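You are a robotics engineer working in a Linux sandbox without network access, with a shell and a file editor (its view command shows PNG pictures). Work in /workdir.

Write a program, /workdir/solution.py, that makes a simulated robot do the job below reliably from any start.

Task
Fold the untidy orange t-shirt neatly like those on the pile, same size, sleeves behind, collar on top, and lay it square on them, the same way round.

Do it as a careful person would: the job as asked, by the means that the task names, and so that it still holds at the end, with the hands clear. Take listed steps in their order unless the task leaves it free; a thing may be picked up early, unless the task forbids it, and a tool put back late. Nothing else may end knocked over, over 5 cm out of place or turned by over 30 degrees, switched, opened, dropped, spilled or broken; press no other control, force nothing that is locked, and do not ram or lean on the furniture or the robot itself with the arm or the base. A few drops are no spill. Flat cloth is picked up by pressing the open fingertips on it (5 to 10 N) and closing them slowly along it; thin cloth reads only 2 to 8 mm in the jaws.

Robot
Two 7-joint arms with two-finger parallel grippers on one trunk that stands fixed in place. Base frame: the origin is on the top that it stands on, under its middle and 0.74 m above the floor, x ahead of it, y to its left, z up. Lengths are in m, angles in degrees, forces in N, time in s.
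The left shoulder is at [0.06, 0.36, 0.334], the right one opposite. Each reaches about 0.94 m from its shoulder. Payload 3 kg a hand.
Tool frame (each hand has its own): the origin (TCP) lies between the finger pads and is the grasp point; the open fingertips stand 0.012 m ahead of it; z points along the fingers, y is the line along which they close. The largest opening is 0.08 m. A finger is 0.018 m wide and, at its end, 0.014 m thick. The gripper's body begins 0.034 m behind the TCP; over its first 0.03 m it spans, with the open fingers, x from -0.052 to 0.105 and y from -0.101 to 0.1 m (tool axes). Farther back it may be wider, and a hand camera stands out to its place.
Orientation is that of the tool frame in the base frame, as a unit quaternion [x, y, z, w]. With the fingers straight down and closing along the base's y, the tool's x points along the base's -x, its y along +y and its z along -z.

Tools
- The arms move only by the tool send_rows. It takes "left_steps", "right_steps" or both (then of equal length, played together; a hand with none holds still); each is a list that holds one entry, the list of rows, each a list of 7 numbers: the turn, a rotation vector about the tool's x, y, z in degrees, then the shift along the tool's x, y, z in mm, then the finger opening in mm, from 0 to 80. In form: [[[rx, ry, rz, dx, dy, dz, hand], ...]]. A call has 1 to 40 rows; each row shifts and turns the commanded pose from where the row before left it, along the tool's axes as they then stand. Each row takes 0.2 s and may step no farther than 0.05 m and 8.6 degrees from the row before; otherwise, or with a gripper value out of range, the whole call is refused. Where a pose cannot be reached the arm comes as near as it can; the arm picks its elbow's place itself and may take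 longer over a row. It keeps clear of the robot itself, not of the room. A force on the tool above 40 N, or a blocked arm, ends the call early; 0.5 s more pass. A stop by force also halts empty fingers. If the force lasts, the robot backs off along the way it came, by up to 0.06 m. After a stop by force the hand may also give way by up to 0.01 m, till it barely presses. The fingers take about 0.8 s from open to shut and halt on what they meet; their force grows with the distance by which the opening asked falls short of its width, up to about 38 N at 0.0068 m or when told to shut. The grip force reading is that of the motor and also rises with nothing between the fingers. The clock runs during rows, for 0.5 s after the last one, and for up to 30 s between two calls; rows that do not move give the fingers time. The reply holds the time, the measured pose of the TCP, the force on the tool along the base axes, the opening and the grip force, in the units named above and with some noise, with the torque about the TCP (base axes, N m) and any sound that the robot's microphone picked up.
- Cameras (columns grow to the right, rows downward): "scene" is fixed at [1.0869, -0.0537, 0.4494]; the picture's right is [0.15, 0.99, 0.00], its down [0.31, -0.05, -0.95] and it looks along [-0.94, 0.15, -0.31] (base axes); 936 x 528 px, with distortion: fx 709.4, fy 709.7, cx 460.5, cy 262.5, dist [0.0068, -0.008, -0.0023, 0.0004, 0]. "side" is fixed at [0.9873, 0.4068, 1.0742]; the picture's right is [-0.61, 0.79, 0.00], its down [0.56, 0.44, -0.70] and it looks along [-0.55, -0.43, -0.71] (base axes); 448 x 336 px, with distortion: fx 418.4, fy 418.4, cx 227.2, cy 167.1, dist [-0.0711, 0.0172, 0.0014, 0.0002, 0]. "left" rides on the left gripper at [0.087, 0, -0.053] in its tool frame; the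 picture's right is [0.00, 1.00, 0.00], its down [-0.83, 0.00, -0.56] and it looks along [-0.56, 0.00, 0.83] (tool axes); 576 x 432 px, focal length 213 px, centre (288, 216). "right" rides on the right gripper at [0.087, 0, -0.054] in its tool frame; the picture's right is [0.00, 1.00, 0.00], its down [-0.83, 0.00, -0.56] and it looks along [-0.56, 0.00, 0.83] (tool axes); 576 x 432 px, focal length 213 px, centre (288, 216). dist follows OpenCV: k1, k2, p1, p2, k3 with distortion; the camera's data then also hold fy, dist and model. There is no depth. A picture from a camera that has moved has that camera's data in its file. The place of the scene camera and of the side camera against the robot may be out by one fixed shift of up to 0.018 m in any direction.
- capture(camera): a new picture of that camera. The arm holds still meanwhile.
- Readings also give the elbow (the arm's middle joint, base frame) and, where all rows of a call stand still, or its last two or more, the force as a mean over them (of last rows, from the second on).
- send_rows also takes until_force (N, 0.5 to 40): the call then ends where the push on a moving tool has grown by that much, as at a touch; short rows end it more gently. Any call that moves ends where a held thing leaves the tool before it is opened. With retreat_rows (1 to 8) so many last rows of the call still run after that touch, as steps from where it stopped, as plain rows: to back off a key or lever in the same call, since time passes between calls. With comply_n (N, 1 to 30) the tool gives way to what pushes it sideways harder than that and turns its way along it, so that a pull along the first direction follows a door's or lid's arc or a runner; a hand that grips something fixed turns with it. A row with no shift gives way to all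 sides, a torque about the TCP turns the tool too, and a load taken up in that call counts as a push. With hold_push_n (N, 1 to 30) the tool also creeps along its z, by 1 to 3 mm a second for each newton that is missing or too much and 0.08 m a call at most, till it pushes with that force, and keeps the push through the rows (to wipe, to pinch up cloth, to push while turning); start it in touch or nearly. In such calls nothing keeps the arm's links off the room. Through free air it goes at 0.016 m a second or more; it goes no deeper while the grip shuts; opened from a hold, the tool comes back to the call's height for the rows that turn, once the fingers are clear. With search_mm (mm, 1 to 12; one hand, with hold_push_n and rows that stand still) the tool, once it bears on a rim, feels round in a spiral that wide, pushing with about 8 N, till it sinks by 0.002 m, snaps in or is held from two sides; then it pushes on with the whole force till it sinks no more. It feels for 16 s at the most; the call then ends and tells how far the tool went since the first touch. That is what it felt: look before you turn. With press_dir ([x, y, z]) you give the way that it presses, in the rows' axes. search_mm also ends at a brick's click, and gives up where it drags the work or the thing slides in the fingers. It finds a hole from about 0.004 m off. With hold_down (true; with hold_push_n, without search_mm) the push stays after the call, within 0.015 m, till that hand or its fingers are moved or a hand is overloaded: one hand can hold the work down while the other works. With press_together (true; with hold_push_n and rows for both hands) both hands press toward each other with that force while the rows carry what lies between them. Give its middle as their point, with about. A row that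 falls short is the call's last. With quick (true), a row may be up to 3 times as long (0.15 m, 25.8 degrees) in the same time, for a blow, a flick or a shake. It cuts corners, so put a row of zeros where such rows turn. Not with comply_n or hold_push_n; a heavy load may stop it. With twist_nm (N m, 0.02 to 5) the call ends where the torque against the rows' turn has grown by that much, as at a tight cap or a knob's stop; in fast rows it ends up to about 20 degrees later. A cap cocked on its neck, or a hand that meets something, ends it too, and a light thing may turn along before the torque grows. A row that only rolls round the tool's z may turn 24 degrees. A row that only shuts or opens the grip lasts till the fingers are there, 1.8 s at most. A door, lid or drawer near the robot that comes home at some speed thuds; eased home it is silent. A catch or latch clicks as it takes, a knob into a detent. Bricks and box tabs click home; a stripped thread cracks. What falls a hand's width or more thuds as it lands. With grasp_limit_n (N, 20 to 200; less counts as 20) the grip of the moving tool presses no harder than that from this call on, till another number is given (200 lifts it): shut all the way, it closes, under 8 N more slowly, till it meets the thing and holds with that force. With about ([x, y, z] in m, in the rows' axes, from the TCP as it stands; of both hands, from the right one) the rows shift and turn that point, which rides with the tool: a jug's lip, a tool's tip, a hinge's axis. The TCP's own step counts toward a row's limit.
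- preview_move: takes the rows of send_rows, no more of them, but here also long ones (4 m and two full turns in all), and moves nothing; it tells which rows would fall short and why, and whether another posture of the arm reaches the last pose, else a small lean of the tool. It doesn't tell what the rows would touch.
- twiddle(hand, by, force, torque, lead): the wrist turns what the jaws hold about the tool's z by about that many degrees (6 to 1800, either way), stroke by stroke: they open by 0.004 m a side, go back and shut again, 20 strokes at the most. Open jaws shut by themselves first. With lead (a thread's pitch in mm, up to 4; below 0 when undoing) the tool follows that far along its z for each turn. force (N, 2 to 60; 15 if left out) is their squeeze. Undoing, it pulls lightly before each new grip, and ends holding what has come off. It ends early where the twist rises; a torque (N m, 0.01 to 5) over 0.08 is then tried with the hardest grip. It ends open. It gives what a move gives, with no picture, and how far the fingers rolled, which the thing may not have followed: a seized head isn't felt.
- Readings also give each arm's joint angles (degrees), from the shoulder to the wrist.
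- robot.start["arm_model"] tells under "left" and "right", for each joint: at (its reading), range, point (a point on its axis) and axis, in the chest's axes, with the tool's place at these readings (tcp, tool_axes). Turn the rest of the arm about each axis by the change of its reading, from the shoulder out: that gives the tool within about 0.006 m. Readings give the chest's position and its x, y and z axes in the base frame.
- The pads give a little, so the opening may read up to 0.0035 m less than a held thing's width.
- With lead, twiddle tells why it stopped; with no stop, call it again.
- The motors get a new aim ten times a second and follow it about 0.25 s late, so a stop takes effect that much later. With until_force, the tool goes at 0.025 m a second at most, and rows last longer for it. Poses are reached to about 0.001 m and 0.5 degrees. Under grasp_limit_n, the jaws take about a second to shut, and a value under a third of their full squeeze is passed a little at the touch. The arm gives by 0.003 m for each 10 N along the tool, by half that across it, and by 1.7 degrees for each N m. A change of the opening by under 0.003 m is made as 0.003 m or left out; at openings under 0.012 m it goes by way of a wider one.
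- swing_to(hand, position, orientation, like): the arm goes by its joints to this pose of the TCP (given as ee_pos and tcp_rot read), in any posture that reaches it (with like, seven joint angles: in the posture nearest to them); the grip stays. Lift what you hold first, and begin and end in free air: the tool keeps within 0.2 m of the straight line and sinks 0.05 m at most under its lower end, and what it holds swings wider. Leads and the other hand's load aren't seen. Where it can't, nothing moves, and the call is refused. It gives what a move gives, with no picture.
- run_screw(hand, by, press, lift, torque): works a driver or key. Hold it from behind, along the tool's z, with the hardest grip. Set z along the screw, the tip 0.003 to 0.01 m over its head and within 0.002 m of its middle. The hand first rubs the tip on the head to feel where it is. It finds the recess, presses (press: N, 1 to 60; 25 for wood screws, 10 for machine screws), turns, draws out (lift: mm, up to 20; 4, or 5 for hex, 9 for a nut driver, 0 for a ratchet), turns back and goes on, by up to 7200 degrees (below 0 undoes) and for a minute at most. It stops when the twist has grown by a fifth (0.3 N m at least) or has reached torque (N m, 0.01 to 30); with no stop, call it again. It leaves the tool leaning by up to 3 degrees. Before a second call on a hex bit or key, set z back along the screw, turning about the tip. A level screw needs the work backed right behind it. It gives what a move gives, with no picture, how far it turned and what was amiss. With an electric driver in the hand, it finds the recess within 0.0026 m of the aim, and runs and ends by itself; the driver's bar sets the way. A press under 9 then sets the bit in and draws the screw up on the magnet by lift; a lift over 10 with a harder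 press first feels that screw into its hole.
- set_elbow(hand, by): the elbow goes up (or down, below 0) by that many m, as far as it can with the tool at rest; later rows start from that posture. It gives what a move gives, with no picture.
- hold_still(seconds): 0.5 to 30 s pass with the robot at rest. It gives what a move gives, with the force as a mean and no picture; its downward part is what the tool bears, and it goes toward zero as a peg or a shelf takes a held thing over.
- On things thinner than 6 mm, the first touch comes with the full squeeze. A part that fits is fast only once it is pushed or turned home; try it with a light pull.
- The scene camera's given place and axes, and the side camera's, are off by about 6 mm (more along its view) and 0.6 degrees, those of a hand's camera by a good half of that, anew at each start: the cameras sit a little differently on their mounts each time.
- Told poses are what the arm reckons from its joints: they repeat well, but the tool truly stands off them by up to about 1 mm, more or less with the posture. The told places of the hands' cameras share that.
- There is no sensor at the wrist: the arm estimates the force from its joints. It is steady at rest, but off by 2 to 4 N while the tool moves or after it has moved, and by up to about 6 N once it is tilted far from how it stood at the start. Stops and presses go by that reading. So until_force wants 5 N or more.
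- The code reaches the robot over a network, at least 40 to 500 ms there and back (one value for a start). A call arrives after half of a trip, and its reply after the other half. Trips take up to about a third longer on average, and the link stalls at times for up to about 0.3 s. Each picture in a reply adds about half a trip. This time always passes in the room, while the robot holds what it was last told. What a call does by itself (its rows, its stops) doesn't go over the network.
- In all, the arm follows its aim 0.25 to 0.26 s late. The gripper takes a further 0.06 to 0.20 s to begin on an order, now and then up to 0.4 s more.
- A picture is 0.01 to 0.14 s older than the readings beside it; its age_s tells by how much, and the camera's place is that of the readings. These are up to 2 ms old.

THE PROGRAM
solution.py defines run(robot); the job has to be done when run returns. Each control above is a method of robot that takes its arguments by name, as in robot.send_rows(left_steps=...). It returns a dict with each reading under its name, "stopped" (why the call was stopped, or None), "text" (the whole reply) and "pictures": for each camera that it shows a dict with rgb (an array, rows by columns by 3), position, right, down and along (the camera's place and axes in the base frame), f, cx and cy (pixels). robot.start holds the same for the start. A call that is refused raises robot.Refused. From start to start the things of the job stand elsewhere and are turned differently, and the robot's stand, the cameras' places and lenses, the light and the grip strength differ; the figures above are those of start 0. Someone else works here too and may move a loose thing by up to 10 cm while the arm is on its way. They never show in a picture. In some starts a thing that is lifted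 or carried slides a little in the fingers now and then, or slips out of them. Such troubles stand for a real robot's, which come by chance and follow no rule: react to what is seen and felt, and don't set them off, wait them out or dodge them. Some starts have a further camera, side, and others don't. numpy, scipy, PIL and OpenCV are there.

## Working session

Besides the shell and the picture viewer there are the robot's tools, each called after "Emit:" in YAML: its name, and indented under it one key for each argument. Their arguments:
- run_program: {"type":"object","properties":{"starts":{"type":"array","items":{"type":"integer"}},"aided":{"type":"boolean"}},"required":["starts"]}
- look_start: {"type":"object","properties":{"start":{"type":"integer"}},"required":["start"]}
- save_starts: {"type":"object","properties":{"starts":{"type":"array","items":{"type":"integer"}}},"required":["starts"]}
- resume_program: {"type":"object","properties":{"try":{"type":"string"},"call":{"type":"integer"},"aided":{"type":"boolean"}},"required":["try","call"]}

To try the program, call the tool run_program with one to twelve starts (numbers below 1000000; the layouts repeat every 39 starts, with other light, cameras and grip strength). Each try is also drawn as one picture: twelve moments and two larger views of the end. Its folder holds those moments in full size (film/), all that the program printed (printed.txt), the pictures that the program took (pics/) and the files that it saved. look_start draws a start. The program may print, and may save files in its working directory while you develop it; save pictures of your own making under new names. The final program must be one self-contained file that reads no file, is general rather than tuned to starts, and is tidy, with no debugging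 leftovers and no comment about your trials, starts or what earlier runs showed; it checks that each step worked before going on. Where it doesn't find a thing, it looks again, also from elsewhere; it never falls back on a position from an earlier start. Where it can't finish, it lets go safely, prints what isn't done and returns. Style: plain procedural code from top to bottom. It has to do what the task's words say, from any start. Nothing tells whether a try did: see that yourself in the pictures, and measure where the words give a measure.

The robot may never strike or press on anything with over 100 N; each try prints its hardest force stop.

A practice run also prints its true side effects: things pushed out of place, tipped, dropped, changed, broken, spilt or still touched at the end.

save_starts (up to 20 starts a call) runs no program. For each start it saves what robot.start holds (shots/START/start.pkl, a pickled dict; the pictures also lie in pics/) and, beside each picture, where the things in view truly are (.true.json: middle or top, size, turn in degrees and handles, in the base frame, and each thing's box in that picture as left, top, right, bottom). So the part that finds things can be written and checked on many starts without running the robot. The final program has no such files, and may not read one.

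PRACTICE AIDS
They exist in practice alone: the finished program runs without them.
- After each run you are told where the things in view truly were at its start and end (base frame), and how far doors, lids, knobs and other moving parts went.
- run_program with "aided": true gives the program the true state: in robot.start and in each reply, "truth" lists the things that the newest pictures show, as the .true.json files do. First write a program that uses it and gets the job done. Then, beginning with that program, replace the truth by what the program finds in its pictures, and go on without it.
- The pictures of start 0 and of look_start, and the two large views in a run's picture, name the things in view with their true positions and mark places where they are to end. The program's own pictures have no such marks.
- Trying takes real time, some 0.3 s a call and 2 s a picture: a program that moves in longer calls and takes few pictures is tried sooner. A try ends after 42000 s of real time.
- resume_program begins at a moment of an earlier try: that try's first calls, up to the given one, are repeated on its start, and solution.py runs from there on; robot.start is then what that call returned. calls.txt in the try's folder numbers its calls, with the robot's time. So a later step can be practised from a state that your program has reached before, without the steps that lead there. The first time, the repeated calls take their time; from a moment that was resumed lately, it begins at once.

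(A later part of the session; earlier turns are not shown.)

View /workdir/v/m0.png

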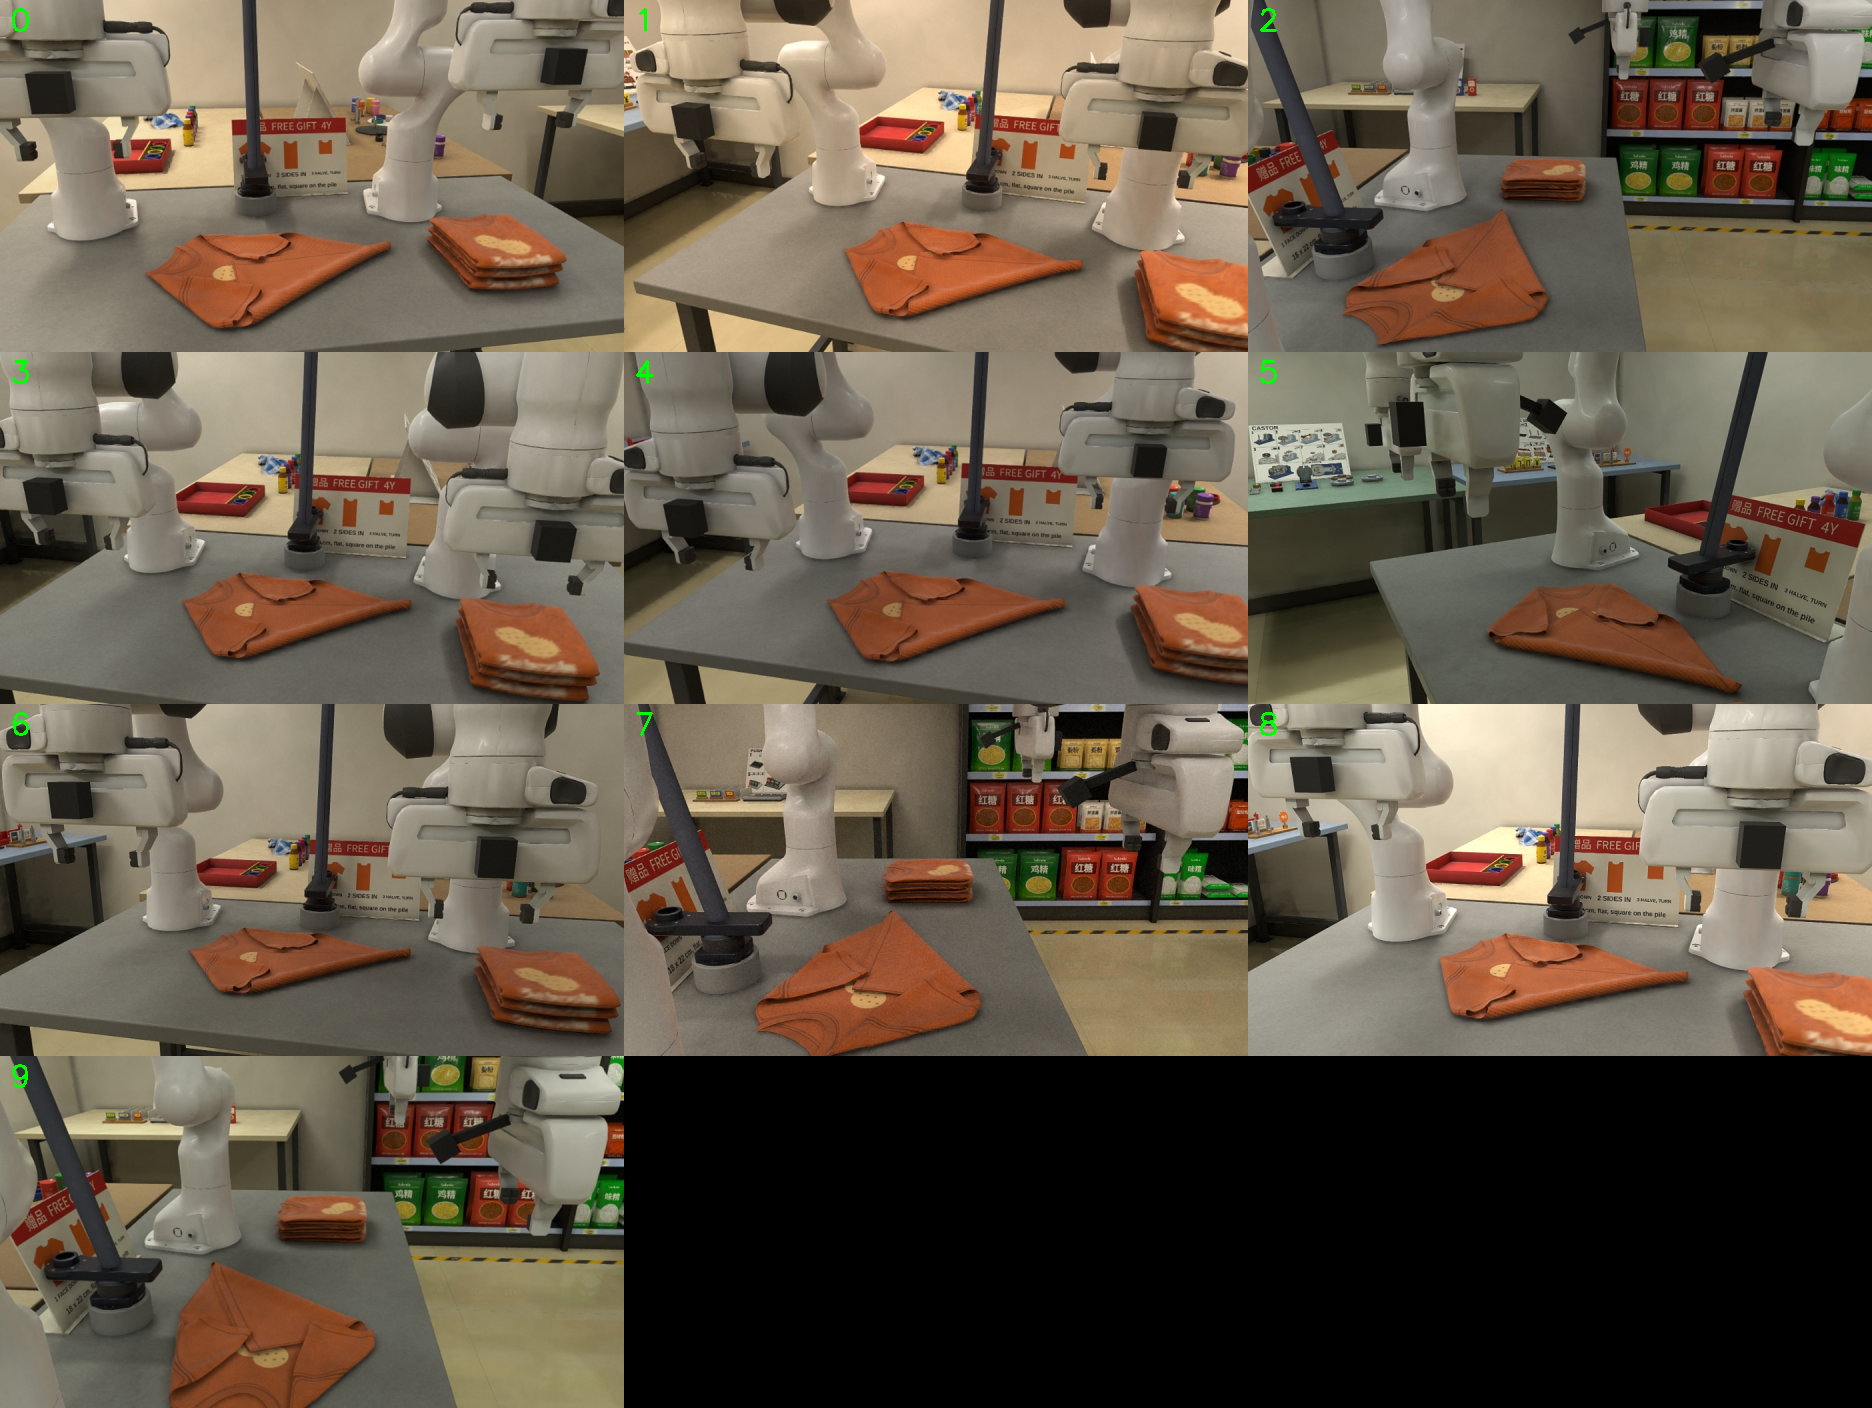

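View /workdir/v/m1.png

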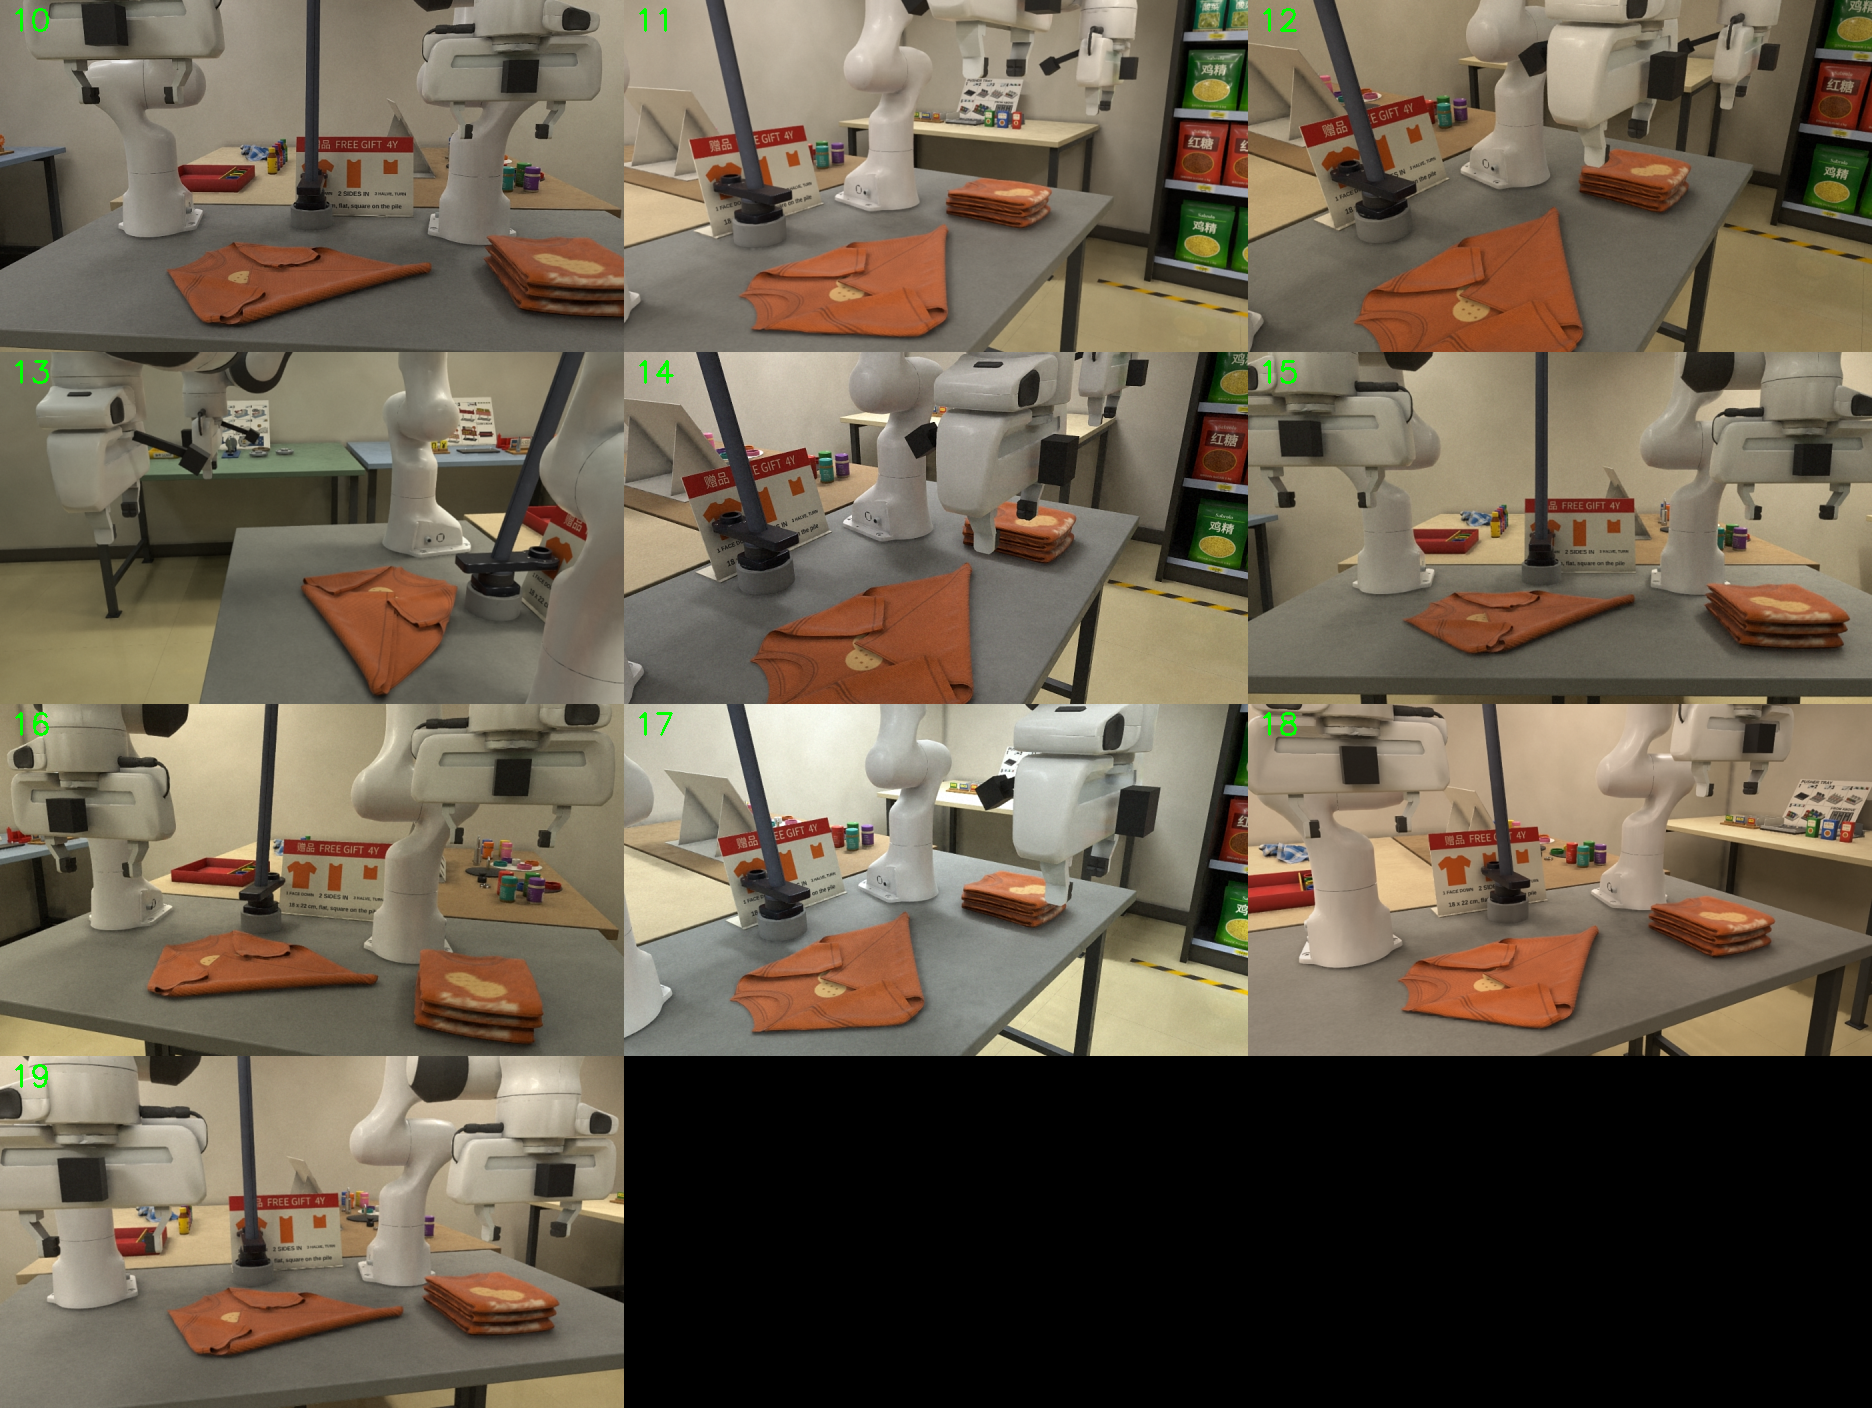

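Emit:
save_starts:
  starts: [20,21,22,23,24,25,26,27,28,29,30,31,32,33,34,35,36,37,38,39]

```text
shots/20: start.pkl, pics/000_scene.true.json, pics/000_right.true.json, pics/000_left.true.json, pics/000_side.true.json
shots/21: start.pkl, pics/000_scene.true.json, pics/000_right.true.json, pics/000_left.true.json, pics/000_side.true.json
shots/22: start.pkl, pics/000_scene.true.json, pics/000_right.true.json, pics/000_left.true.json, pics/000_side.true.json
shots/23: start.pkl, pics/000_scene.true.json, pics/000_right.true.json, pics/000_left.true.json, pics/000_side.true.json
shots/24: start.pkl, pics/000_scene.true.json, pics/000_right.true.json, pics/000_left.true.json, pics/000_side.true.json
shots/25: start.pkl, pics/000_scene.true.json, pics/000_right.true.json, pics/000_left.true.json, pics/000_side.true.json
shots/26: start.pkl, pics/000_scene.true.json, pics/000_right.true.json, pics/000_left.true.json, pics/000_side.true.json
shots/27: start.pkl, pics/000_scene.true.json, pics/000_right.true.json, pics/000_left.true.json, pics/000_side.true.json
shots/28: start.pkl, pics/000_scene.true.json, pics/000_right.true.json, pics/000_left.true.json, pics/000_side.true.json
shots/29: start.pkl, pics/000_scene.true.json, pics/000_right.true.json, pics/000_left.true.json, pics/000_side.true.json
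shots/30: start.pkl, pics/000_scene.true.json, pics/000_right.true.json, pics/000_left.true.json, pics/000_side.true.json
shots/31: start.pkl, pics/000_scene.true.json, pics/000_right.true.json, pics/000_left.true.json, pics/000_side.true.json
shots/32: start.pkl, pics/000_scene.true.json, pics/000_right.true.json, pics/000_left.true.json, pics/000_side.true.json
shots/33: start.pkl, pics/000_scene.true.json, pics/000_right.true.json, pics/000_left.true.json, pics/000_side.true.json
shots/34: start.pkl, pics/000_scene.true.json, pics/000_right.true.json, pics/000_left.true.json, pics/000_side.true.json
shots/35: start.pkl, pics/000_scene.true.json, pics/000_right.true.json, pics/000_left.true.json, pics/000_side.true.json
shots/36: start.pkl, pics/000_scene.true.json, pics/000_right.true.json, pics/000_left.true.json, pics/000_side.true.json
shots/37: start.pkl, pics/000_scene.true.json, pics/000_right.true.json, pics/000_left.true.json, pics/000_side.true.json
shots/38: start.pkl, pics/000_scene.true.json, pics/000_right.true.json, pics/000_left.true.json, pics/000_side.true.json
shots/39: start.pkl, pics/000_scene.true.json, pics/000_right.true.json, pics/000_left.true.json, pics/000_side.true.json
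```

```bash
cd /workdir; python3 -c "
import pickle,json,numpy as np,cv2,glob
for i in range(40):
    th={}
    for f in glob.glob(f'shots/{i}/pics/*.true.json'):
        for t in json.load(open(f))['things']:
            k=t['name']
            if k not in th or t['centre'][2]>th[k]['centre'][2]: th[k]=t
    s=pickle.load(open(f'shots/{i}/start.pkl','rb'))
    t=th['orange t-shirt'];p=th.get('folded orange t-shirt')
    d=np.array(t['neck'])-t['centre']
    print(i,t['centre'][:2],round(np.degrees(np.arctan2(d[1],d[0]))),round(np.hypot(*d[:2]),3),t['lies_open'],p and (p['centre'],p['yaw']),'side' in s['pictures'],np.round(s['pictures']['scene']['position'],2),np.round(s['left_ee_pos'],2),np.round(s['right_ee_pos'],2),s['pictures']['left']['f'],len(th))
a=cv2.imread('shots/16/pics/000_scene.png')[190:330,400:620]
b=cv2.imread('shots/0/pics/000_scene.png')[165:305,330:550]
c=cv2.imread('shots/3/pics/000_scene.png')[350:528,670:910]
d=cv2.imread('shots/7/pics/000_scene.png')[280:528,180:560]
f=lambda x,w,h:cv2.resize(x,(w,h),interpolation=cv2.INTER_CUBIC)
cv2.imwrite('v/a.png',np.vstack([np.hstack([f(a,660,420),f(b,660,420)]),np.hstack([f(c,620,460),f(d,700,460)])]))
"
```

```text
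0 [0.304, -0.005] -109 0.188 0.6 ([0.323, 0.432, 0.052], 90.0) True [ 1.09 -0.05  0.45] [0.58 0.29 0.34] [ 0.57 -0.22  0.31] 212.9 2
1 [0.314, -0.012] -105 0.187 0.6 ([0.323, 0.432, 0.052], 90.0) True [1.07 0.2  0.51] [0.5  0.28 0.3 ] [ 0.62 -0.21  0.3 ] 212.9 2
2 [0.229, -0.015] -125 0.188 0.6 ([0.323, 0.432, 0.052], 90.0) True [ 0.45 -0.75  0.45] [0.51 0.24 0.33] [ 0.68 -0.16  0.31] 212.9 2
3 [0.251, -0.003] -106 0.187 0.6 ([0.323, 0.432, 0.052], 90.0) True [1.06 0.2  0.49] [0.54 0.37 0.24] [ 0.58 -0.17  0.27] 212.9 2
4 [0.321, -0.04] -104 0.188 0.6 ([0.323, 0.432, 0.052], 90.0) True [1.1  0.13 0.48] [0.46 0.27 0.29] [ 0.64 -0.23  0.24] 212.9 2
5 [0.233, -0.03] -105 0.188 0.6 ([0.323, 0.382, 0.052], 90.0) True [0.65 0.61 0.41] [0.52 0.19 0.31] [ 0.49 -0.27  0.27] 212.9 2
6 [0.241, -0.038] -106 0.187 0.6 ([0.323, 0.432, 0.052], 90.0) True [1.13 0.17 0.4 ] [0.63 0.27 0.24] [ 0.66 -0.15  0.29] 212.9 2
7 [0.247, -0.004] -122 0.187 0.6 ([0.323, 0.432, 0.052], 90.0) True [ 0.33 -0.69  0.41] [0.54 0.29 0.3 ] [ 0.58 -0.16  0.26] 212.9 2
8 [0.221, -0.012] -114 0.188 0.6 ([0.323, 0.432, 0.052], 90.0) True [1.   0.18 0.41] [0.52 0.27 0.26] [ 0.49 -0.17  0.31] 212.9 2
9 [0.247, -0.031] -91 0.187 0.6 ([0.323, 0.432, 0.052], 90.0) True [ 0.38 -0.68  0.47] [0.47 0.23 0.32] [ 0.57 -0.17  0.28] 212.9 2
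10 [0.331, -0.025] -110 0.187 0.6 ([0.323, 0.432, 0.052], 90.0) True [1.11 0.11 0.34] [0.48 0.29 0.28] [ 0.6  -0.14  0.33] 212.9 2
11 [0.312, -0.024] -116 0.188 0.6 ([0.323, 0.432, 0.052], 90.0) True [ 0.77 -0.58  0.35] [0.58 0.27 0.28] [ 0.57 -0.16  0.34] 212.9 2
12 [0.293, -0.032] -109 0.187 0.61 ([0.323, 0.432, 0.052], 90.0) True [ 0.69 -0.5   0.45] [0.54 0.29 0.27] [ 0.52 -0.11  0.31] 212.9 2
13 [0.221, -0.02] -132 0.187 0.6 ([0.323, 0.432, 0.052], 90.0) True [0.4  0.78 0.46] [0.59 0.26 0.29] [ 0.55 -0.22  0.25] 212.9 2
14 [0.312, -0.024] -118 0.187 0.6 ([0.323, 0.432, 0.052], 90.0) True [ 0.68 -0.51  0.44] [0.51 0.29 0.31] [ 0.52 -0.12  0.27] 212.9 2
15 [0.281, -0.043] -99 0.187 0.6 ([0.323, 0.432, 0.052], 90.0) True [1.16 0.06 0.32] [0.57 0.34 0.24] [ 0.63 -0.22  0.27] 212.9 2
16 [0.239, 0.05] -121 0.187 0.6 ([0.273, 0.482, 0.052], 90.0) True [1.05 0.41 0.39] [0.47 0.48 0.31] [0.57 0.02 0.27] 212.9 2
17 [0.252, -0.033] -101 0.188 0.6 ([0.323, 0.432, 0.052], 90.0) True [ 0.83 -0.55  0.45] [0.54 0.35 0.29] [ 0.68 -0.14  0.3 ] 212.9 2
18 [0.305, -0.117] -97 0.187 0.6 ([0.323, 0.332, 0.052], 90.0) True [ 1.   -0.45  0.38] [0.54 0.1  0.34] [ 0.45 -0.38  0.3 ] 212.9 2
19 [0.266, 0.005] -127 0.188 0.6 ([0.323, 0.432, 0.052], 90.0) True [ 1.15 -0.08  0.36] [0.63 0.29 0.24] [ 0.66 -0.19  0.25] 212.9 2
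20 [0.23, -0.005] -119 0.186 0.6 ([0.323, 0.432, 0.052], 90.0) True [1.07 0.46 0.3 ] [0.48 0.29 0.29] [ 0.65 -0.23  0.32] 212.9 2
21 [0.225, 0.024] -88 0.187 0.6 ([0.273, 0.482, 0.052], 90.0) True [ 0.73 -0.43  0.4 ] [0.47 0.51 0.34] [ 0.56 -0.05  0.25] 212.9 2
22 [0.275, -0.073] -94 0.188 0.6 ([0.323, 0.382, 0.052], 90.0) True [ 1.   -0.46  0.42] [0.51 0.17 0.35] [ 0.58 -0.37  0.25] 212.9 2
23 [0.275, -0.041] -132 0.187 0.6 ([0.323, 0.432, 0.052], 90.0) True [ 0.39 -0.74  0.52] [0.49 0.28 0.26] [ 0.66 -0.21  0.3 ] 212.9 2
24 [0.284, -0.006] -97 0.187 0.6 ([0.323, 0.432, 0.052], 90.0) True [0.97 0.38 0.29] [0.51 0.23 0.3 ] [ 0.55 -0.22  0.3 ] 212.9 2
25 [0.226, -0.06] -110 0.187 0.6 ([0.323, 0.382, 0.052], 90.0) True [ 1.06 -0.27  0.5 ] [0.61 0.19 0.25] [ 0.59 -0.33  0.35] 212.9 2
26 [0.288, 0.002] -125 0.187 0.6 ([0.323, 0.432, 0.052], 90.0) True [ 0.98 -0.33  0.3 ] [0.57 0.39 0.29] [ 0.53 -0.15  0.31] 212.9 2
27 [0.266, 0.005] -99 0.187 0.6 ([0.323, 0.432, 0.052], 90.0) True [1.1  0.16 0.46] [0.48 0.25 0.32] [ 0.64 -0.19  0.31] 212.9 2
28 [0.249, -0.083] -119 0.187 0.6 None True [0.41 0.82 0.37] [0.65 0.25 0.34] [ 0.59 -0.34  0.32] 212.9 1
29 [0.234, -0.02] -106 0.187 0.6 ([0.323, 0.432, 0.052], 90.0) True [1.06 0.26 0.31] [0.56 0.34 0.27] [ 0.51 -0.16  0.33] 212.9 2
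30 [0.326, 0.023] -109 0.188 0.6 ([0.323, 0.432, 0.052], 90.0) True [0.97 0.37 0.46] [0.48 0.29 0.31] [ 0.57 -0.17  0.25] 212.9 2
31 [0.255, -0.002] -121 0.187 0.6 ([0.323, 0.432, 0.052], 90.0) True [ 0.78 -0.59  0.3 ] [0.48 0.27 0.28] [ 0.53 -0.19  0.34] 212.9 2
32 [0.264, -0.007] -101 0.187 0.6 ([0.323, 0.432, 0.052], 90.0) True [ 1.18 -0.04  0.32] [0.5  0.33 0.34] [ 0.66 -0.21  0.29] 212.9 2
33 [0.307, 0.033] -110 0.187 0.6 ([0.323, 0.432, 0.052], 90.0) True [ 0.84 -0.5   0.52] [0.57 0.39 0.25] [ 0.68 -0.14  0.3 ] 212.9 2
34 [0.28, -0.05] -111 0.187 0.6 ([0.323, 0.432, 0.052], 90.0) True [0.32 0.78 0.36] [0.55 0.24 0.27] [ 0.53 -0.18  0.25] 212.9 2
35 [0.22, -0.003] -100 0.187 0.61 ([0.323, 0.432, 0.052], 90.0) True [ 0.33 -0.72  0.37] [0.56 0.34 0.34] [ 0.58 -0.18  0.29] 212.9 2
36 [0.286, -0.033] -96 0.187 0.6 ([0.323, 0.432, 0.052], 90.0) True [1.16 0.11 0.33] [0.55 0.33 0.3 ] [ 0.66 -0.15  0.25] 212.9 2
37 [0.311, 0.019] -105 0.188 0.61 ([0.323, 0.432, 0.052], 90.0) True [ 0.53 -0.69  0.36] [0.6  0.3  0.29] [ 0.65 -0.13  0.26] 212.9 2
38 [0.215, 0.008] -121 0.187 0.6 ([0.323, 0.432, 0.052], 90.0) True [1.07 0.42 0.3 ] [0.47 0.31 0.33] [ 0.63 -0.18  0.3 ] 212.9 2
39 [0.304, -0.005] -109 0.188 0.6 ([0.323, 0.432, 0.052], 90.0) True [1.05 0.25 0.42] [0.51 0.33 0.32] [ 0.56 -0.22  0.25] 212.9 2
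```

View /workdir/v/a.png

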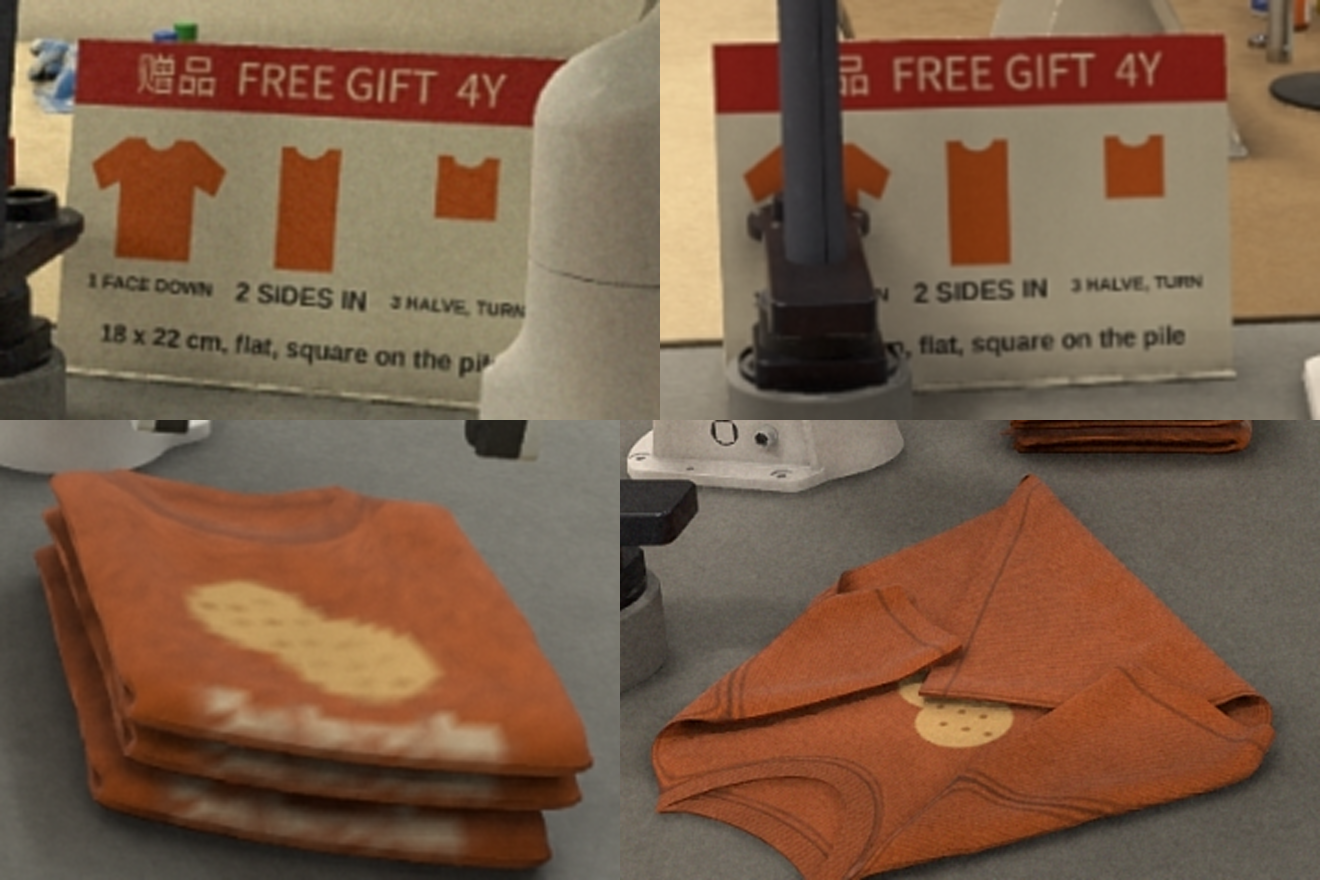

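```bash
cd /workdir; mkdir -p dev; cat > dev/base.py <<'EOF'
import numpy as np
import cv2
from scipy.spatial.transform import Rotation as Rot

HANDS = ("left", "right")
S = {}


def down(yaw=0.0, pitch=0.0, roll=0.0):
    """Fingers down, turned by yaw about the vertical, then leant about the tool's y and x."""
    return (Rot.from_euler("z", yaw, degrees=True) * Rot.from_quat([0, 1, 0, 0])
            * Rot.from_euler("YX", [pitch, roll], degrees=True))


def note(reply):
    S["last"] = reply
    return reply


def pose(hand):
    r = S["last"]
    return np.array(r[hand + "_ee_pos"], float), Rot.from_quat(r[hand + "_tcp_rot"])


def begin(robot):
    S["robot"] = robot
    note(robot.start)
    S["aim"] = {h: pose(h) for h in HANDS}
    S["jaw"] = {h: (0.0 if robot.start[h + "_grip_force"] > 5 else round(1000 * robot.start[h + "_width"])) for h in HANDS}


def play(tracks, **options):
    """tracks: hand -> list of (position, rotation, opening), one a row."""
    n = len(next(iter(tracks.values())))
    for a in range(0, n, 40):
        steps = {}
        for h, track in tracks.items():
            p, r = S["aim"][h]
            rows = []
            for q, s, w in track[a:a + 40]:
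                rows.append([*map(float, (r.inv() * s).as_rotvec(degrees=True)),
                             *map(float, 1000 * r.inv().apply(q - p)), float(w)])
                p, r = np.array(q, float), s
            steps[h + "_steps"] = [rows]
            S["aim"][h] = p, r
            S["jaw"][h] = w
        reply = note(S["robot"].send_rows(**steps, **options))
        if reply["stopped"] or "hold_push_n" in options:
            for h in tracks:
                S["aim"][h] = pose(h)
        if reply["stopped"]:
            print("stopped:", reply["stopped"])
            break
    return reply


def move(step=0.04, turn=8.0, rest=0, options={}, **goals):
    """goals: hand=(position, rotation, opening), None keeps."""
    full = {}
    n = 1
    for h, (q, s, w) in goals.items():
        p, r = S["aim"][h]
        q = p if q is None else np.array(q, float)
        s = r if s is None else s
        v = (r.inv() * s).as_rotvec()
        full[h] = p, q, r, v, S["jaw"][h] if w is None else w
        n = max(n, int(np.ceil(np.linalg.norm(q - p) / step)), int(np.ceil(np.degrees(np.linalg.norm(v)) / turn)))
    ts = list(np.arange(1, n + 1) / n) + [1.0] * rest
    return play({h: [(p + t * (q - p), r * Rot.from_rotvec(t * v), w) for t in ts]
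                 for h, (p, q, r, v, w) in full.items()}, **options)


def show(tag=""):
    r = S["last"]
    print(tag, "t=%.1f" % r["clock"], r["stopped"] or "")
    for h in HANDS:
        print("   ", h, r[h + "_ee_pos"], "err", np.round(1000 * (pose(h)[0] - S["aim"][h][0]), 1), round(np.degrees((pose(h)[1].inv() * S["aim"][h][1]).magnitude()), 1), "F", r[h + "_ft_force"], "w", r[h + "_width"], r[h + "_grip_force"], r[h + "_joint angles"])


def snap(cam):
    r = S["robot"].capture(camera=cam)
    for t in r.get("truth", []) if isinstance(r.get("truth", []), list) else []:
        if t["name"] == "orange t-shirt":
            print("    truth", {k: v for k, v in t.items() if k not in ("name", "box", "boxes")})
    return r["pictures"][cam]
EOF
cat > dev/p1.py <<'EOF'

def run(robot):
    begin(robot)
    print(type(robot.start.get("truth")), robot.start.get("truth"))
    r = move(left=([0.36, 0.15, 0.33], down(0, 34), 80), right=([0.36, -0.17, 0.33], down(0, 34), 80))
    print(r["text"]); print(list(r.keys()), list(r["pictures"].keys()))
    show()
    snap("left"); snap("right"); snap("scene"); snap("side")
    move(left=([0.38, 0.43, 0.25], down(0, 34), 80), right=([0.38, -0.03, 0.2], down(0, 34), 80))
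    show()
    snap("left"); snap("right")
    move(left=([0.45, 0.50, 0.5], down(0, 45), 80), right=([0.45, -0.5, 0.5], down(0, 45), 80))
    show()
    snap("left"); snap("right")
    move(left=([0.30, 0.50, 0.5], down(-90, -40), 80), right=([0.30, -0.5, 0.5], down(90, -40), 80))
    show()
    snap("left"); snap("right")
EOF
cat dev/base.py dev/p1.py > solution.py
```

```text
(no output)
```

Emit:
run_program:
  starts: [0]
  aided: true

```text
start 0: the program ran to its end; ended at 16 s after 14 calls; force stops 0; side effects: none; picture: runs/003_start0/film.png
truly, at the start (base frame, m): orange t-shirt middle [0.304, -0.005, 0.006], its own corners (two of the hem, then the upper outer ends) [[0.279, -0.062, 0.013], [0.243, 0.258, 0.013], [0.282, -0.024, 0.017], [0.384, -0.023, 0.021]], the middle of its top edge [0.242, -0.182, 0.002], 60% lying open; folded orange t-shirt middle [0.323, 0.432, 0.052], turned 90.0 degrees; folded orange t-shirt middle [0.31, 0.433, 0.031], turned 91.0 degrees; folded orange t-shirt middle [0.319, 0.43, 0.01], turned 89.0 degrees
truly, at the end (base frame, m): orange t-shirt middle [0.304, -0.005, 0.006], its own corners (two of the hem, then the upper outer ends) [[0.279, -0.062, 0.013], [0.243, 0.258, 0.013], [0.282, -0.024, 0.017], [0.384, -0.023, 0.021]], the middle of its top edge [0.242, -0.182, 0.002], 60% lying open
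0.005, 0.006], 'corners': [[0.251, 0.259, 0.008], [0.176, 0.08, 0.01], [0.287, -0.217, 0.004], [0.476, -0.061, 0.011]], 'top_z': 0.021, 'own_corners': [[0.279, -0.062, 0.013], [0.243, 0.258, 0.013], [0.282, -0.024, 0.017], [0.384, -0.023, 0.021]], 'lies_open': 0.6, 'neck': [0.242, -0.182, 0.002]}
    truth {'centre': [0.304, -0.005, 0.006], 'corners': [[0.251, 0.259, 0.008], [0.176, 0.08, 0.01], [0.287, -0.217, 0.004], [0.476, -0.061, 0.011]], 'top_z': 0.021, 'own_corners': [[0.279, -0.062, 0.013], [0.243, 0.258, 0.013], [0.282, -0.024, 0.017], [0.384, -0.023, 0.021]], 'lies_open': 0.6, 'neck': [0.242, -0.182, 0.002]}
 t=11.0 
    left [0.4492, 0.501, 0.4995] err [-0.8  1.  -0.5] 0.3 F [0.2, -0.3, 1.1] w 0.08 0.1 [-4.8, 3.5, -9.1, 89.8, -12.0, 130.1, -18.1]
    right [0.4503, -0.4995, 0.499] err [ 0.3  0.5 -1. ] 0.3 F [2.8, 0.2, 1.6] w 0.08 0.0 [-4.5, 3.7, -9.2, 89.6, -12.0, 130.2, -17.8]
    truth {'centre': [0.304, -0.005, 0.006], 'corners': [[0.251, 0.259, 0.008], [0.176, 0.08, 0.01], [0.287, -0.217, 0.004], [0.476, -0.061, 0.011]], 'top_z': 0.021, 'own_corners': [[0.279, -0.062, 0.013], [0.243, 0.258, 0.013], [0.282, -0.024, 0.017], [0.384, -0.023, 0.021]], 'lies_open': 0.6, 'neck': [0.242, -0.182, 0.002]}
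    truth {'centre': [0.304, -0.005, 0.006], 'corners': [[0.251, 0.259, 0.008], [0.176, 0.08, 0.01], [0.287, -0.217, 0.004], [0.476, -0.061, 0.011]], 'top_z': 0.021, 'own_corners': [[0.279, -0.062, 0.013], [0.243, 0.258, 0.013], [0.282, -0.024, 0.017], [0.384, -0.023, 0.021]], 'lies_open': 0.6, 'neck': [0.242, -0.182, 0.002]}
 t=15.1 
    left [0.2994, 0.5005, 0.4986] err [-0.6  0.5 -1.4] 0.4 F [-0.4, -2.2, -2.0] w 0.08 0.1 [5.1, -47.1, -38.2, 129.7, 11.1, 105.0, -108.0]
    right [0.3005, -0.4998, 0.4989] err [ 0.5  0.2 -1.1] 0.4 F [1.5, 0.9, 1.7] w 0.08 0.0 [5.5, -47.2, -38.1, 129.5, 10.8, 105.0, -107.9]
    truth {'centre': [0.304, -0.005, 0.006], 'corners': [[0.251, 0.259, 0.008], [0.176, 0.08, 0.01], [0.287, -0.217, 0.004], [0.476, -0.061, 0.011]], 'top_z': 0.021, 'own_corners': [[0.279, -0.062, 0.013], [0.243, 0.258, 0.013], [0.282, -0.024, 0.017], [0.384, -0.023, 0.021]], 'lies_open': 0.6, 'neck': [0.242, -0.182, 0.002]}
    truth {'centre': [0.304, -0.005, 0.006], 'corners': [[0.251, 0.259, 0.008], [0.176, 0.08, 0.01], [0.287, -0.217, 0.004], [0.476, -0.061, 0.011]], 'top_z': 0.021, 'own_corners': [[0.279, -0.062, 0.013], [0.243, 0.258, 0.013], [0.282, -0.024, 0.017], [0.384, -0.023, 0.021]], 'lies_open': 0.6, 'neck': [0.242, -0.182, 0.002]}
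```

```bash
cd /workdir; ls runs runs/003_start0 runs/003_start0/*/; cat runs/003_start0/calls.txt | cut -c1-200; grep -v "truth" runs/003_start0/printed.txt | cut -c1-600
```

```text
runs:
003_start0

runs/003_start0:
calls.txt
film
film.png
pics
printed.txt
solution.py

runs/003_start0/film/:
00_0s.png
01_0s.png
02_3s.png
03_3s.png
04_3s.png
05_3s.png
06_11s.png
07_11s.png
08_11s.png
09_11s.png
10_16s.png
11_16s.png

runs/003_start0/pics/:
000_left.json
000_left.png
000_right.json
000_right.png
000_scene.json
000_scene.png
000_side.json
000_side.png
002_left.json
002_left.png
003_right.json
003_right.png
004_scene.json
004_scene.png
005_side.json
005_side.png
007_left.json
007_left.png
008_right.json
008_right.png
011_left.json
011_left.png
012_right.json
012_right.png
014_left.json
014_left.png
015_right.json
015_right.png
1 2.2 s send_rows
2 2.3 s capture
3 2.6 s capture
4 2.8 s capture
5 3.0 s capture
6 6.1 s send_rows
7 6.3 s capture
8 6.5 s capture
9 11.0 s send_rows
10 11.2 s capture
11 11.4 s capture
12 15.1 s send_rows
13 15.3 s capture
14 15.5 s capture
<class 'list'> [{'name': 'orange t-shirt', 'centre': [0.304, -0.005, 0.006], 'corners': [[0.251, 0.259, 0.008], [0.176, 0.08, 0.01], [0.287, -0.217, 0.004], [0.476, -0.061, 0.011]], 'top_z': 0.021, 'own_corners': [[0.279, -0.062, 0.013], [0.243, 0.258, 0.013], [0.282, -0.024, 0.017], [0.384, -0.023, 0.021]], 'lies_open': 0.6, 'neck': [0.242, -0.182, 0.002]}, {'name': 'folded orange t-shirt', 'centre': [0.323, 0.432, 0.052], 'size': [0.189, 0.229, 0.021], 'yaw': 90.0, 'tilt': 0, 'foot_top_z': [0.042, 0.062]}, {'name': 'folded orange t-shirt', 'centre': [0.31, 0.433, 0.031], 'size': [0.189, 0.22
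clock: 2.2
left_ee_pos: [0.3596, 0.1497, 0.33]
left_tcp_rot: [-0.001, 0.957, -0.002, -0.292]
left_ft_force: [0.0, 0.2, 1.6]
left_ft_torque: [0.45, 0.0, 0.02]
left_width: 0.08
left_grip_force: 0.0
left_joint angles: [14.4, -12.5, 11.6, 131.1, 16.4, 92.6, 21.2]
left_elbow: [0.0659, 0.341, 0.66]
right_ee_pos: [0.3599, -0.17, 0.3301]
right_tcp_rot: [-0.002, 0.957, 0.002, -0.291]
right_ft_force: [2.6, -0.2, 1.7]
right_ft_torque: [-0.07, 0.16, 0.09]
right_width: 0.08
right_grip_force: 0.1
right_joint angles: [14.6, -14.0, 9.2, 132.5, 14.9, 93.0, 19.3]
right_elbow: [0.0588, -0.347, 0.6598]
left joints allow a turn about the tool's z of: [230.0, -100.0]
right joints allow a turn about the tool's z of: [100.0, -230.0]
chest position: [0.0001, 0.0001, 0.334]
chest axes: [[1.0, -0.0001, 0.0], [0.0001, 1.0, 0.0], [0.0, 0.0, 1.0]]
 t=2.2 
    left [0.3596, 0.1497, 0.33] err [-0.4 -0.3  0. ] 0.3 F [0.0, 0.2, 1.6] w 0.08 0.0 [14.4, -12.5, 11.6, 131.1, 16.4, 92.6, 21.2]
    right [0.3599, -0.17, 0.3301] err [-0.1  0.   0.1] 0.4 F [2.6, -0.2, 1.7] w 0.08 0.1 [14.6, -14.0, 9.2, 132.5, 14.9, 93.0, 19.3]
 t=6.1 
    left [0.3807, 0.4287, 0.2497] err [ 0.7 -1.3 -0.3] 0.3 F [-1.0, -0.8, 0.1] w 0.08 0.0 [-2.2, -10.4, -6.9, 141.2, -5.8, 82.8, -6.1]
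    right [0.3799, -0.0298, 0.2005] err [-0.1  0.2  0.5] 0.3 F [1.7, -1.0, 2.1] w 0.08 0.1 [21.6, 11.2, 16.9, 124.4, 18.3, 72.9, 29.1]
 t=11.0 
    left [0.4492, 0.501, 0.4995] err [-0.8  1.  -0.5] 0.3 F [0.2, -0.3, 1.1] w 0.08 0.1 [-4.8, 3.5, -9.1, 89.8, -12.0, 130.1, -18.1]
    right [0.4503, -0.4995, 0.499] err [ 0.3  0.5 -1. ] 0.3 F [2.8, 0.2, 1.6] w 0.08 0.0 [-4.5, 3.7, -9.2, 89.6, -12.0, 130.2, -17.8]
 t=15.1 
    left [0.2994, 0.5005, 0.4986] err [-0.6  0.5 -1.4] 0.4 F [-0.4, -2.2, -2.0] w 0.08 0.1 [5.1, -47.1, -38.2, 129.7, 11.1, 105.0, -108.0]
    right [0.3005, -0.4998, 0.4989] err [ 0.5  0.2 -1.1] 0.4 F [1.5, 0.9, 1.7] w 0.08 0.0 [5.5, -47.2, -38.1, 129.5, 10.8, 105.0, -107.9]
```

View /workdir/runs/003_start0/film.png

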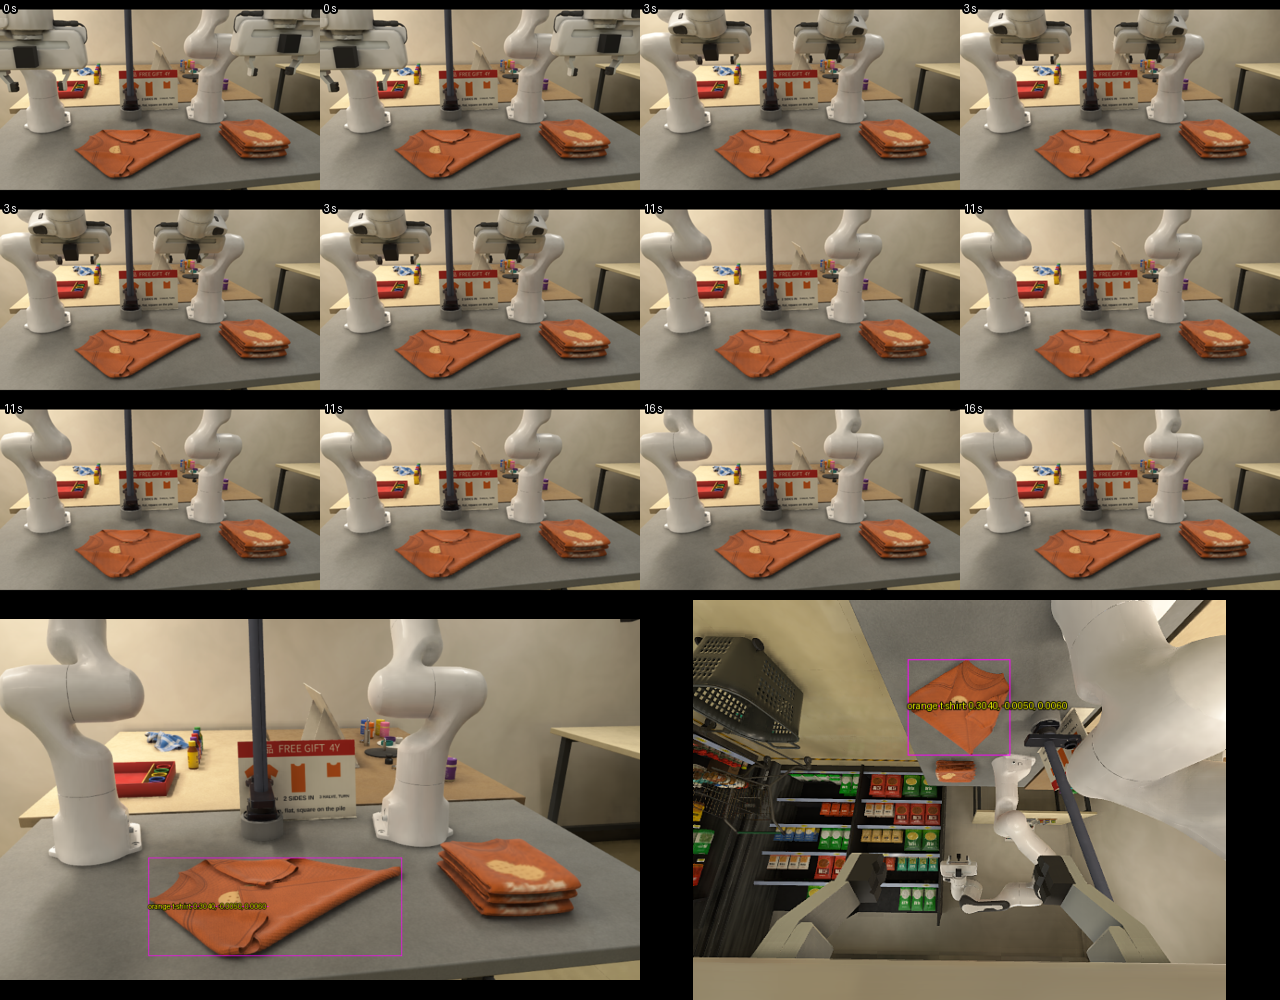

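```bash
cd /workdir; cat > dev/u.py <<'EOF'
import json,cv2,numpy as np,glob,os,sys
def load(path):
    path=path.replace('.png','')
    d=json.load(open(path+'.json')); d={k:(np.array(v) if isinstance(v,list) else v) for k,v in d.items()}
    d['rgb']=cv2.imread(path+'.png')[:,:,::-1].copy(); return d
def project(p,P):
    d=P-p['position']; z=d@p['along']; z=np.where(z>1e-3,z,np.nan); x=d@p['right']/z; y=d@p['down']/z
    if 'dist' in p:
        k1,k2,p1,p2,k3=p['dist']; r=x*x+y*y; g=1+k1*r+k2*r*r
        x,y=x*g+2*p1*x*y+p2*(r+2*x*x),y*g+p1*(r+2*y*y)+2*p2*x*y
    return np.nan_to_num(np.stack([p['cx']+p['f']*x,p['cy']+p.get('fy',p['f'])*y],-1),nan=-99)
def ortho(p,z=0.005,x=(-0.05,0.65),y=(-0.45,0.6),res=0.001,grid=True):
    X,Y=np.meshgrid(np.arange(*x,res),np.arange(*y,res),indexing='ij')
    uv=project(p,np.stack([X,Y,X*0+z],-1)).astype(np.float32)-0.5
    im=cv2.remap(p['rgb'],uv[...,0],uv[...,1],cv2.INTER_CUBIC)[:,:,::-1].copy()
    if grid:
        for a in np.arange(np.ceil(x[0]*10),x[1]*10)/10:
            cv2.putText(im,'%.1f'%a,(0,int((a-x[0])/res)+4),0,0.4,(0,255,255),1)
            for b in np.arange(np.ceil(y[0]*10),y[1]*10)/10:
                cv2.drawMarker(im,(int(round((b-y[0])/res)),int(round((a-x[0])/res))),(255,255,0),cv2.MARKER_CROSS,6,1)
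                cv2.putText(im,'%.1f'%b,(int((b-y[0])/res)-10,12),0,0.4,(0,255,255),1)
    return im
def sheet(ims,cols,out,w=None):
    if w: ims=[cv2.resize(i,(w,int(i.shape[0]*w/i.shape[1])),interpolation=cv2.INTER_AREA) for i in ims]
    H=max(i.shape[0] for i in ims);W=max(i.shape[1] for i in ims)
    rows=-(-len(ims)//cols); o=np.zeros((rows*H,cols*W,3),np.uint8)
    for k,i in enumerate(ims): o[k//cols*H:k//cols*H+i.shape[0],k%cols*W:k%cols*W+i.shape[1]]=i
    cv2.imwrite(out,o)
EOF
python3 -c "
import sys;sys.path.insert(0,'dev')
from u import *
R='runs/003_start0/pics/'
a=ortho(load(R+'008_right'),0.01,(0.1,0.55),(-0.25,0.3),0.0007)
b=ortho(load(R+'007_left'),0.062,(0.1,0.55),(0.25,0.65),0.0007)
c=ortho(load(R+'012_right'),0,(-0.3,0.7),(-1.0,0.35),0.002)
d=ortho(load(R+'011_left'),0,(-0.3,0.7),(-0.35,1.0),0.002)
sheet([np.hstack([a,b]),np.hstack([c,d])],1,'v/a.png')
"
```

```text
(no output)
```

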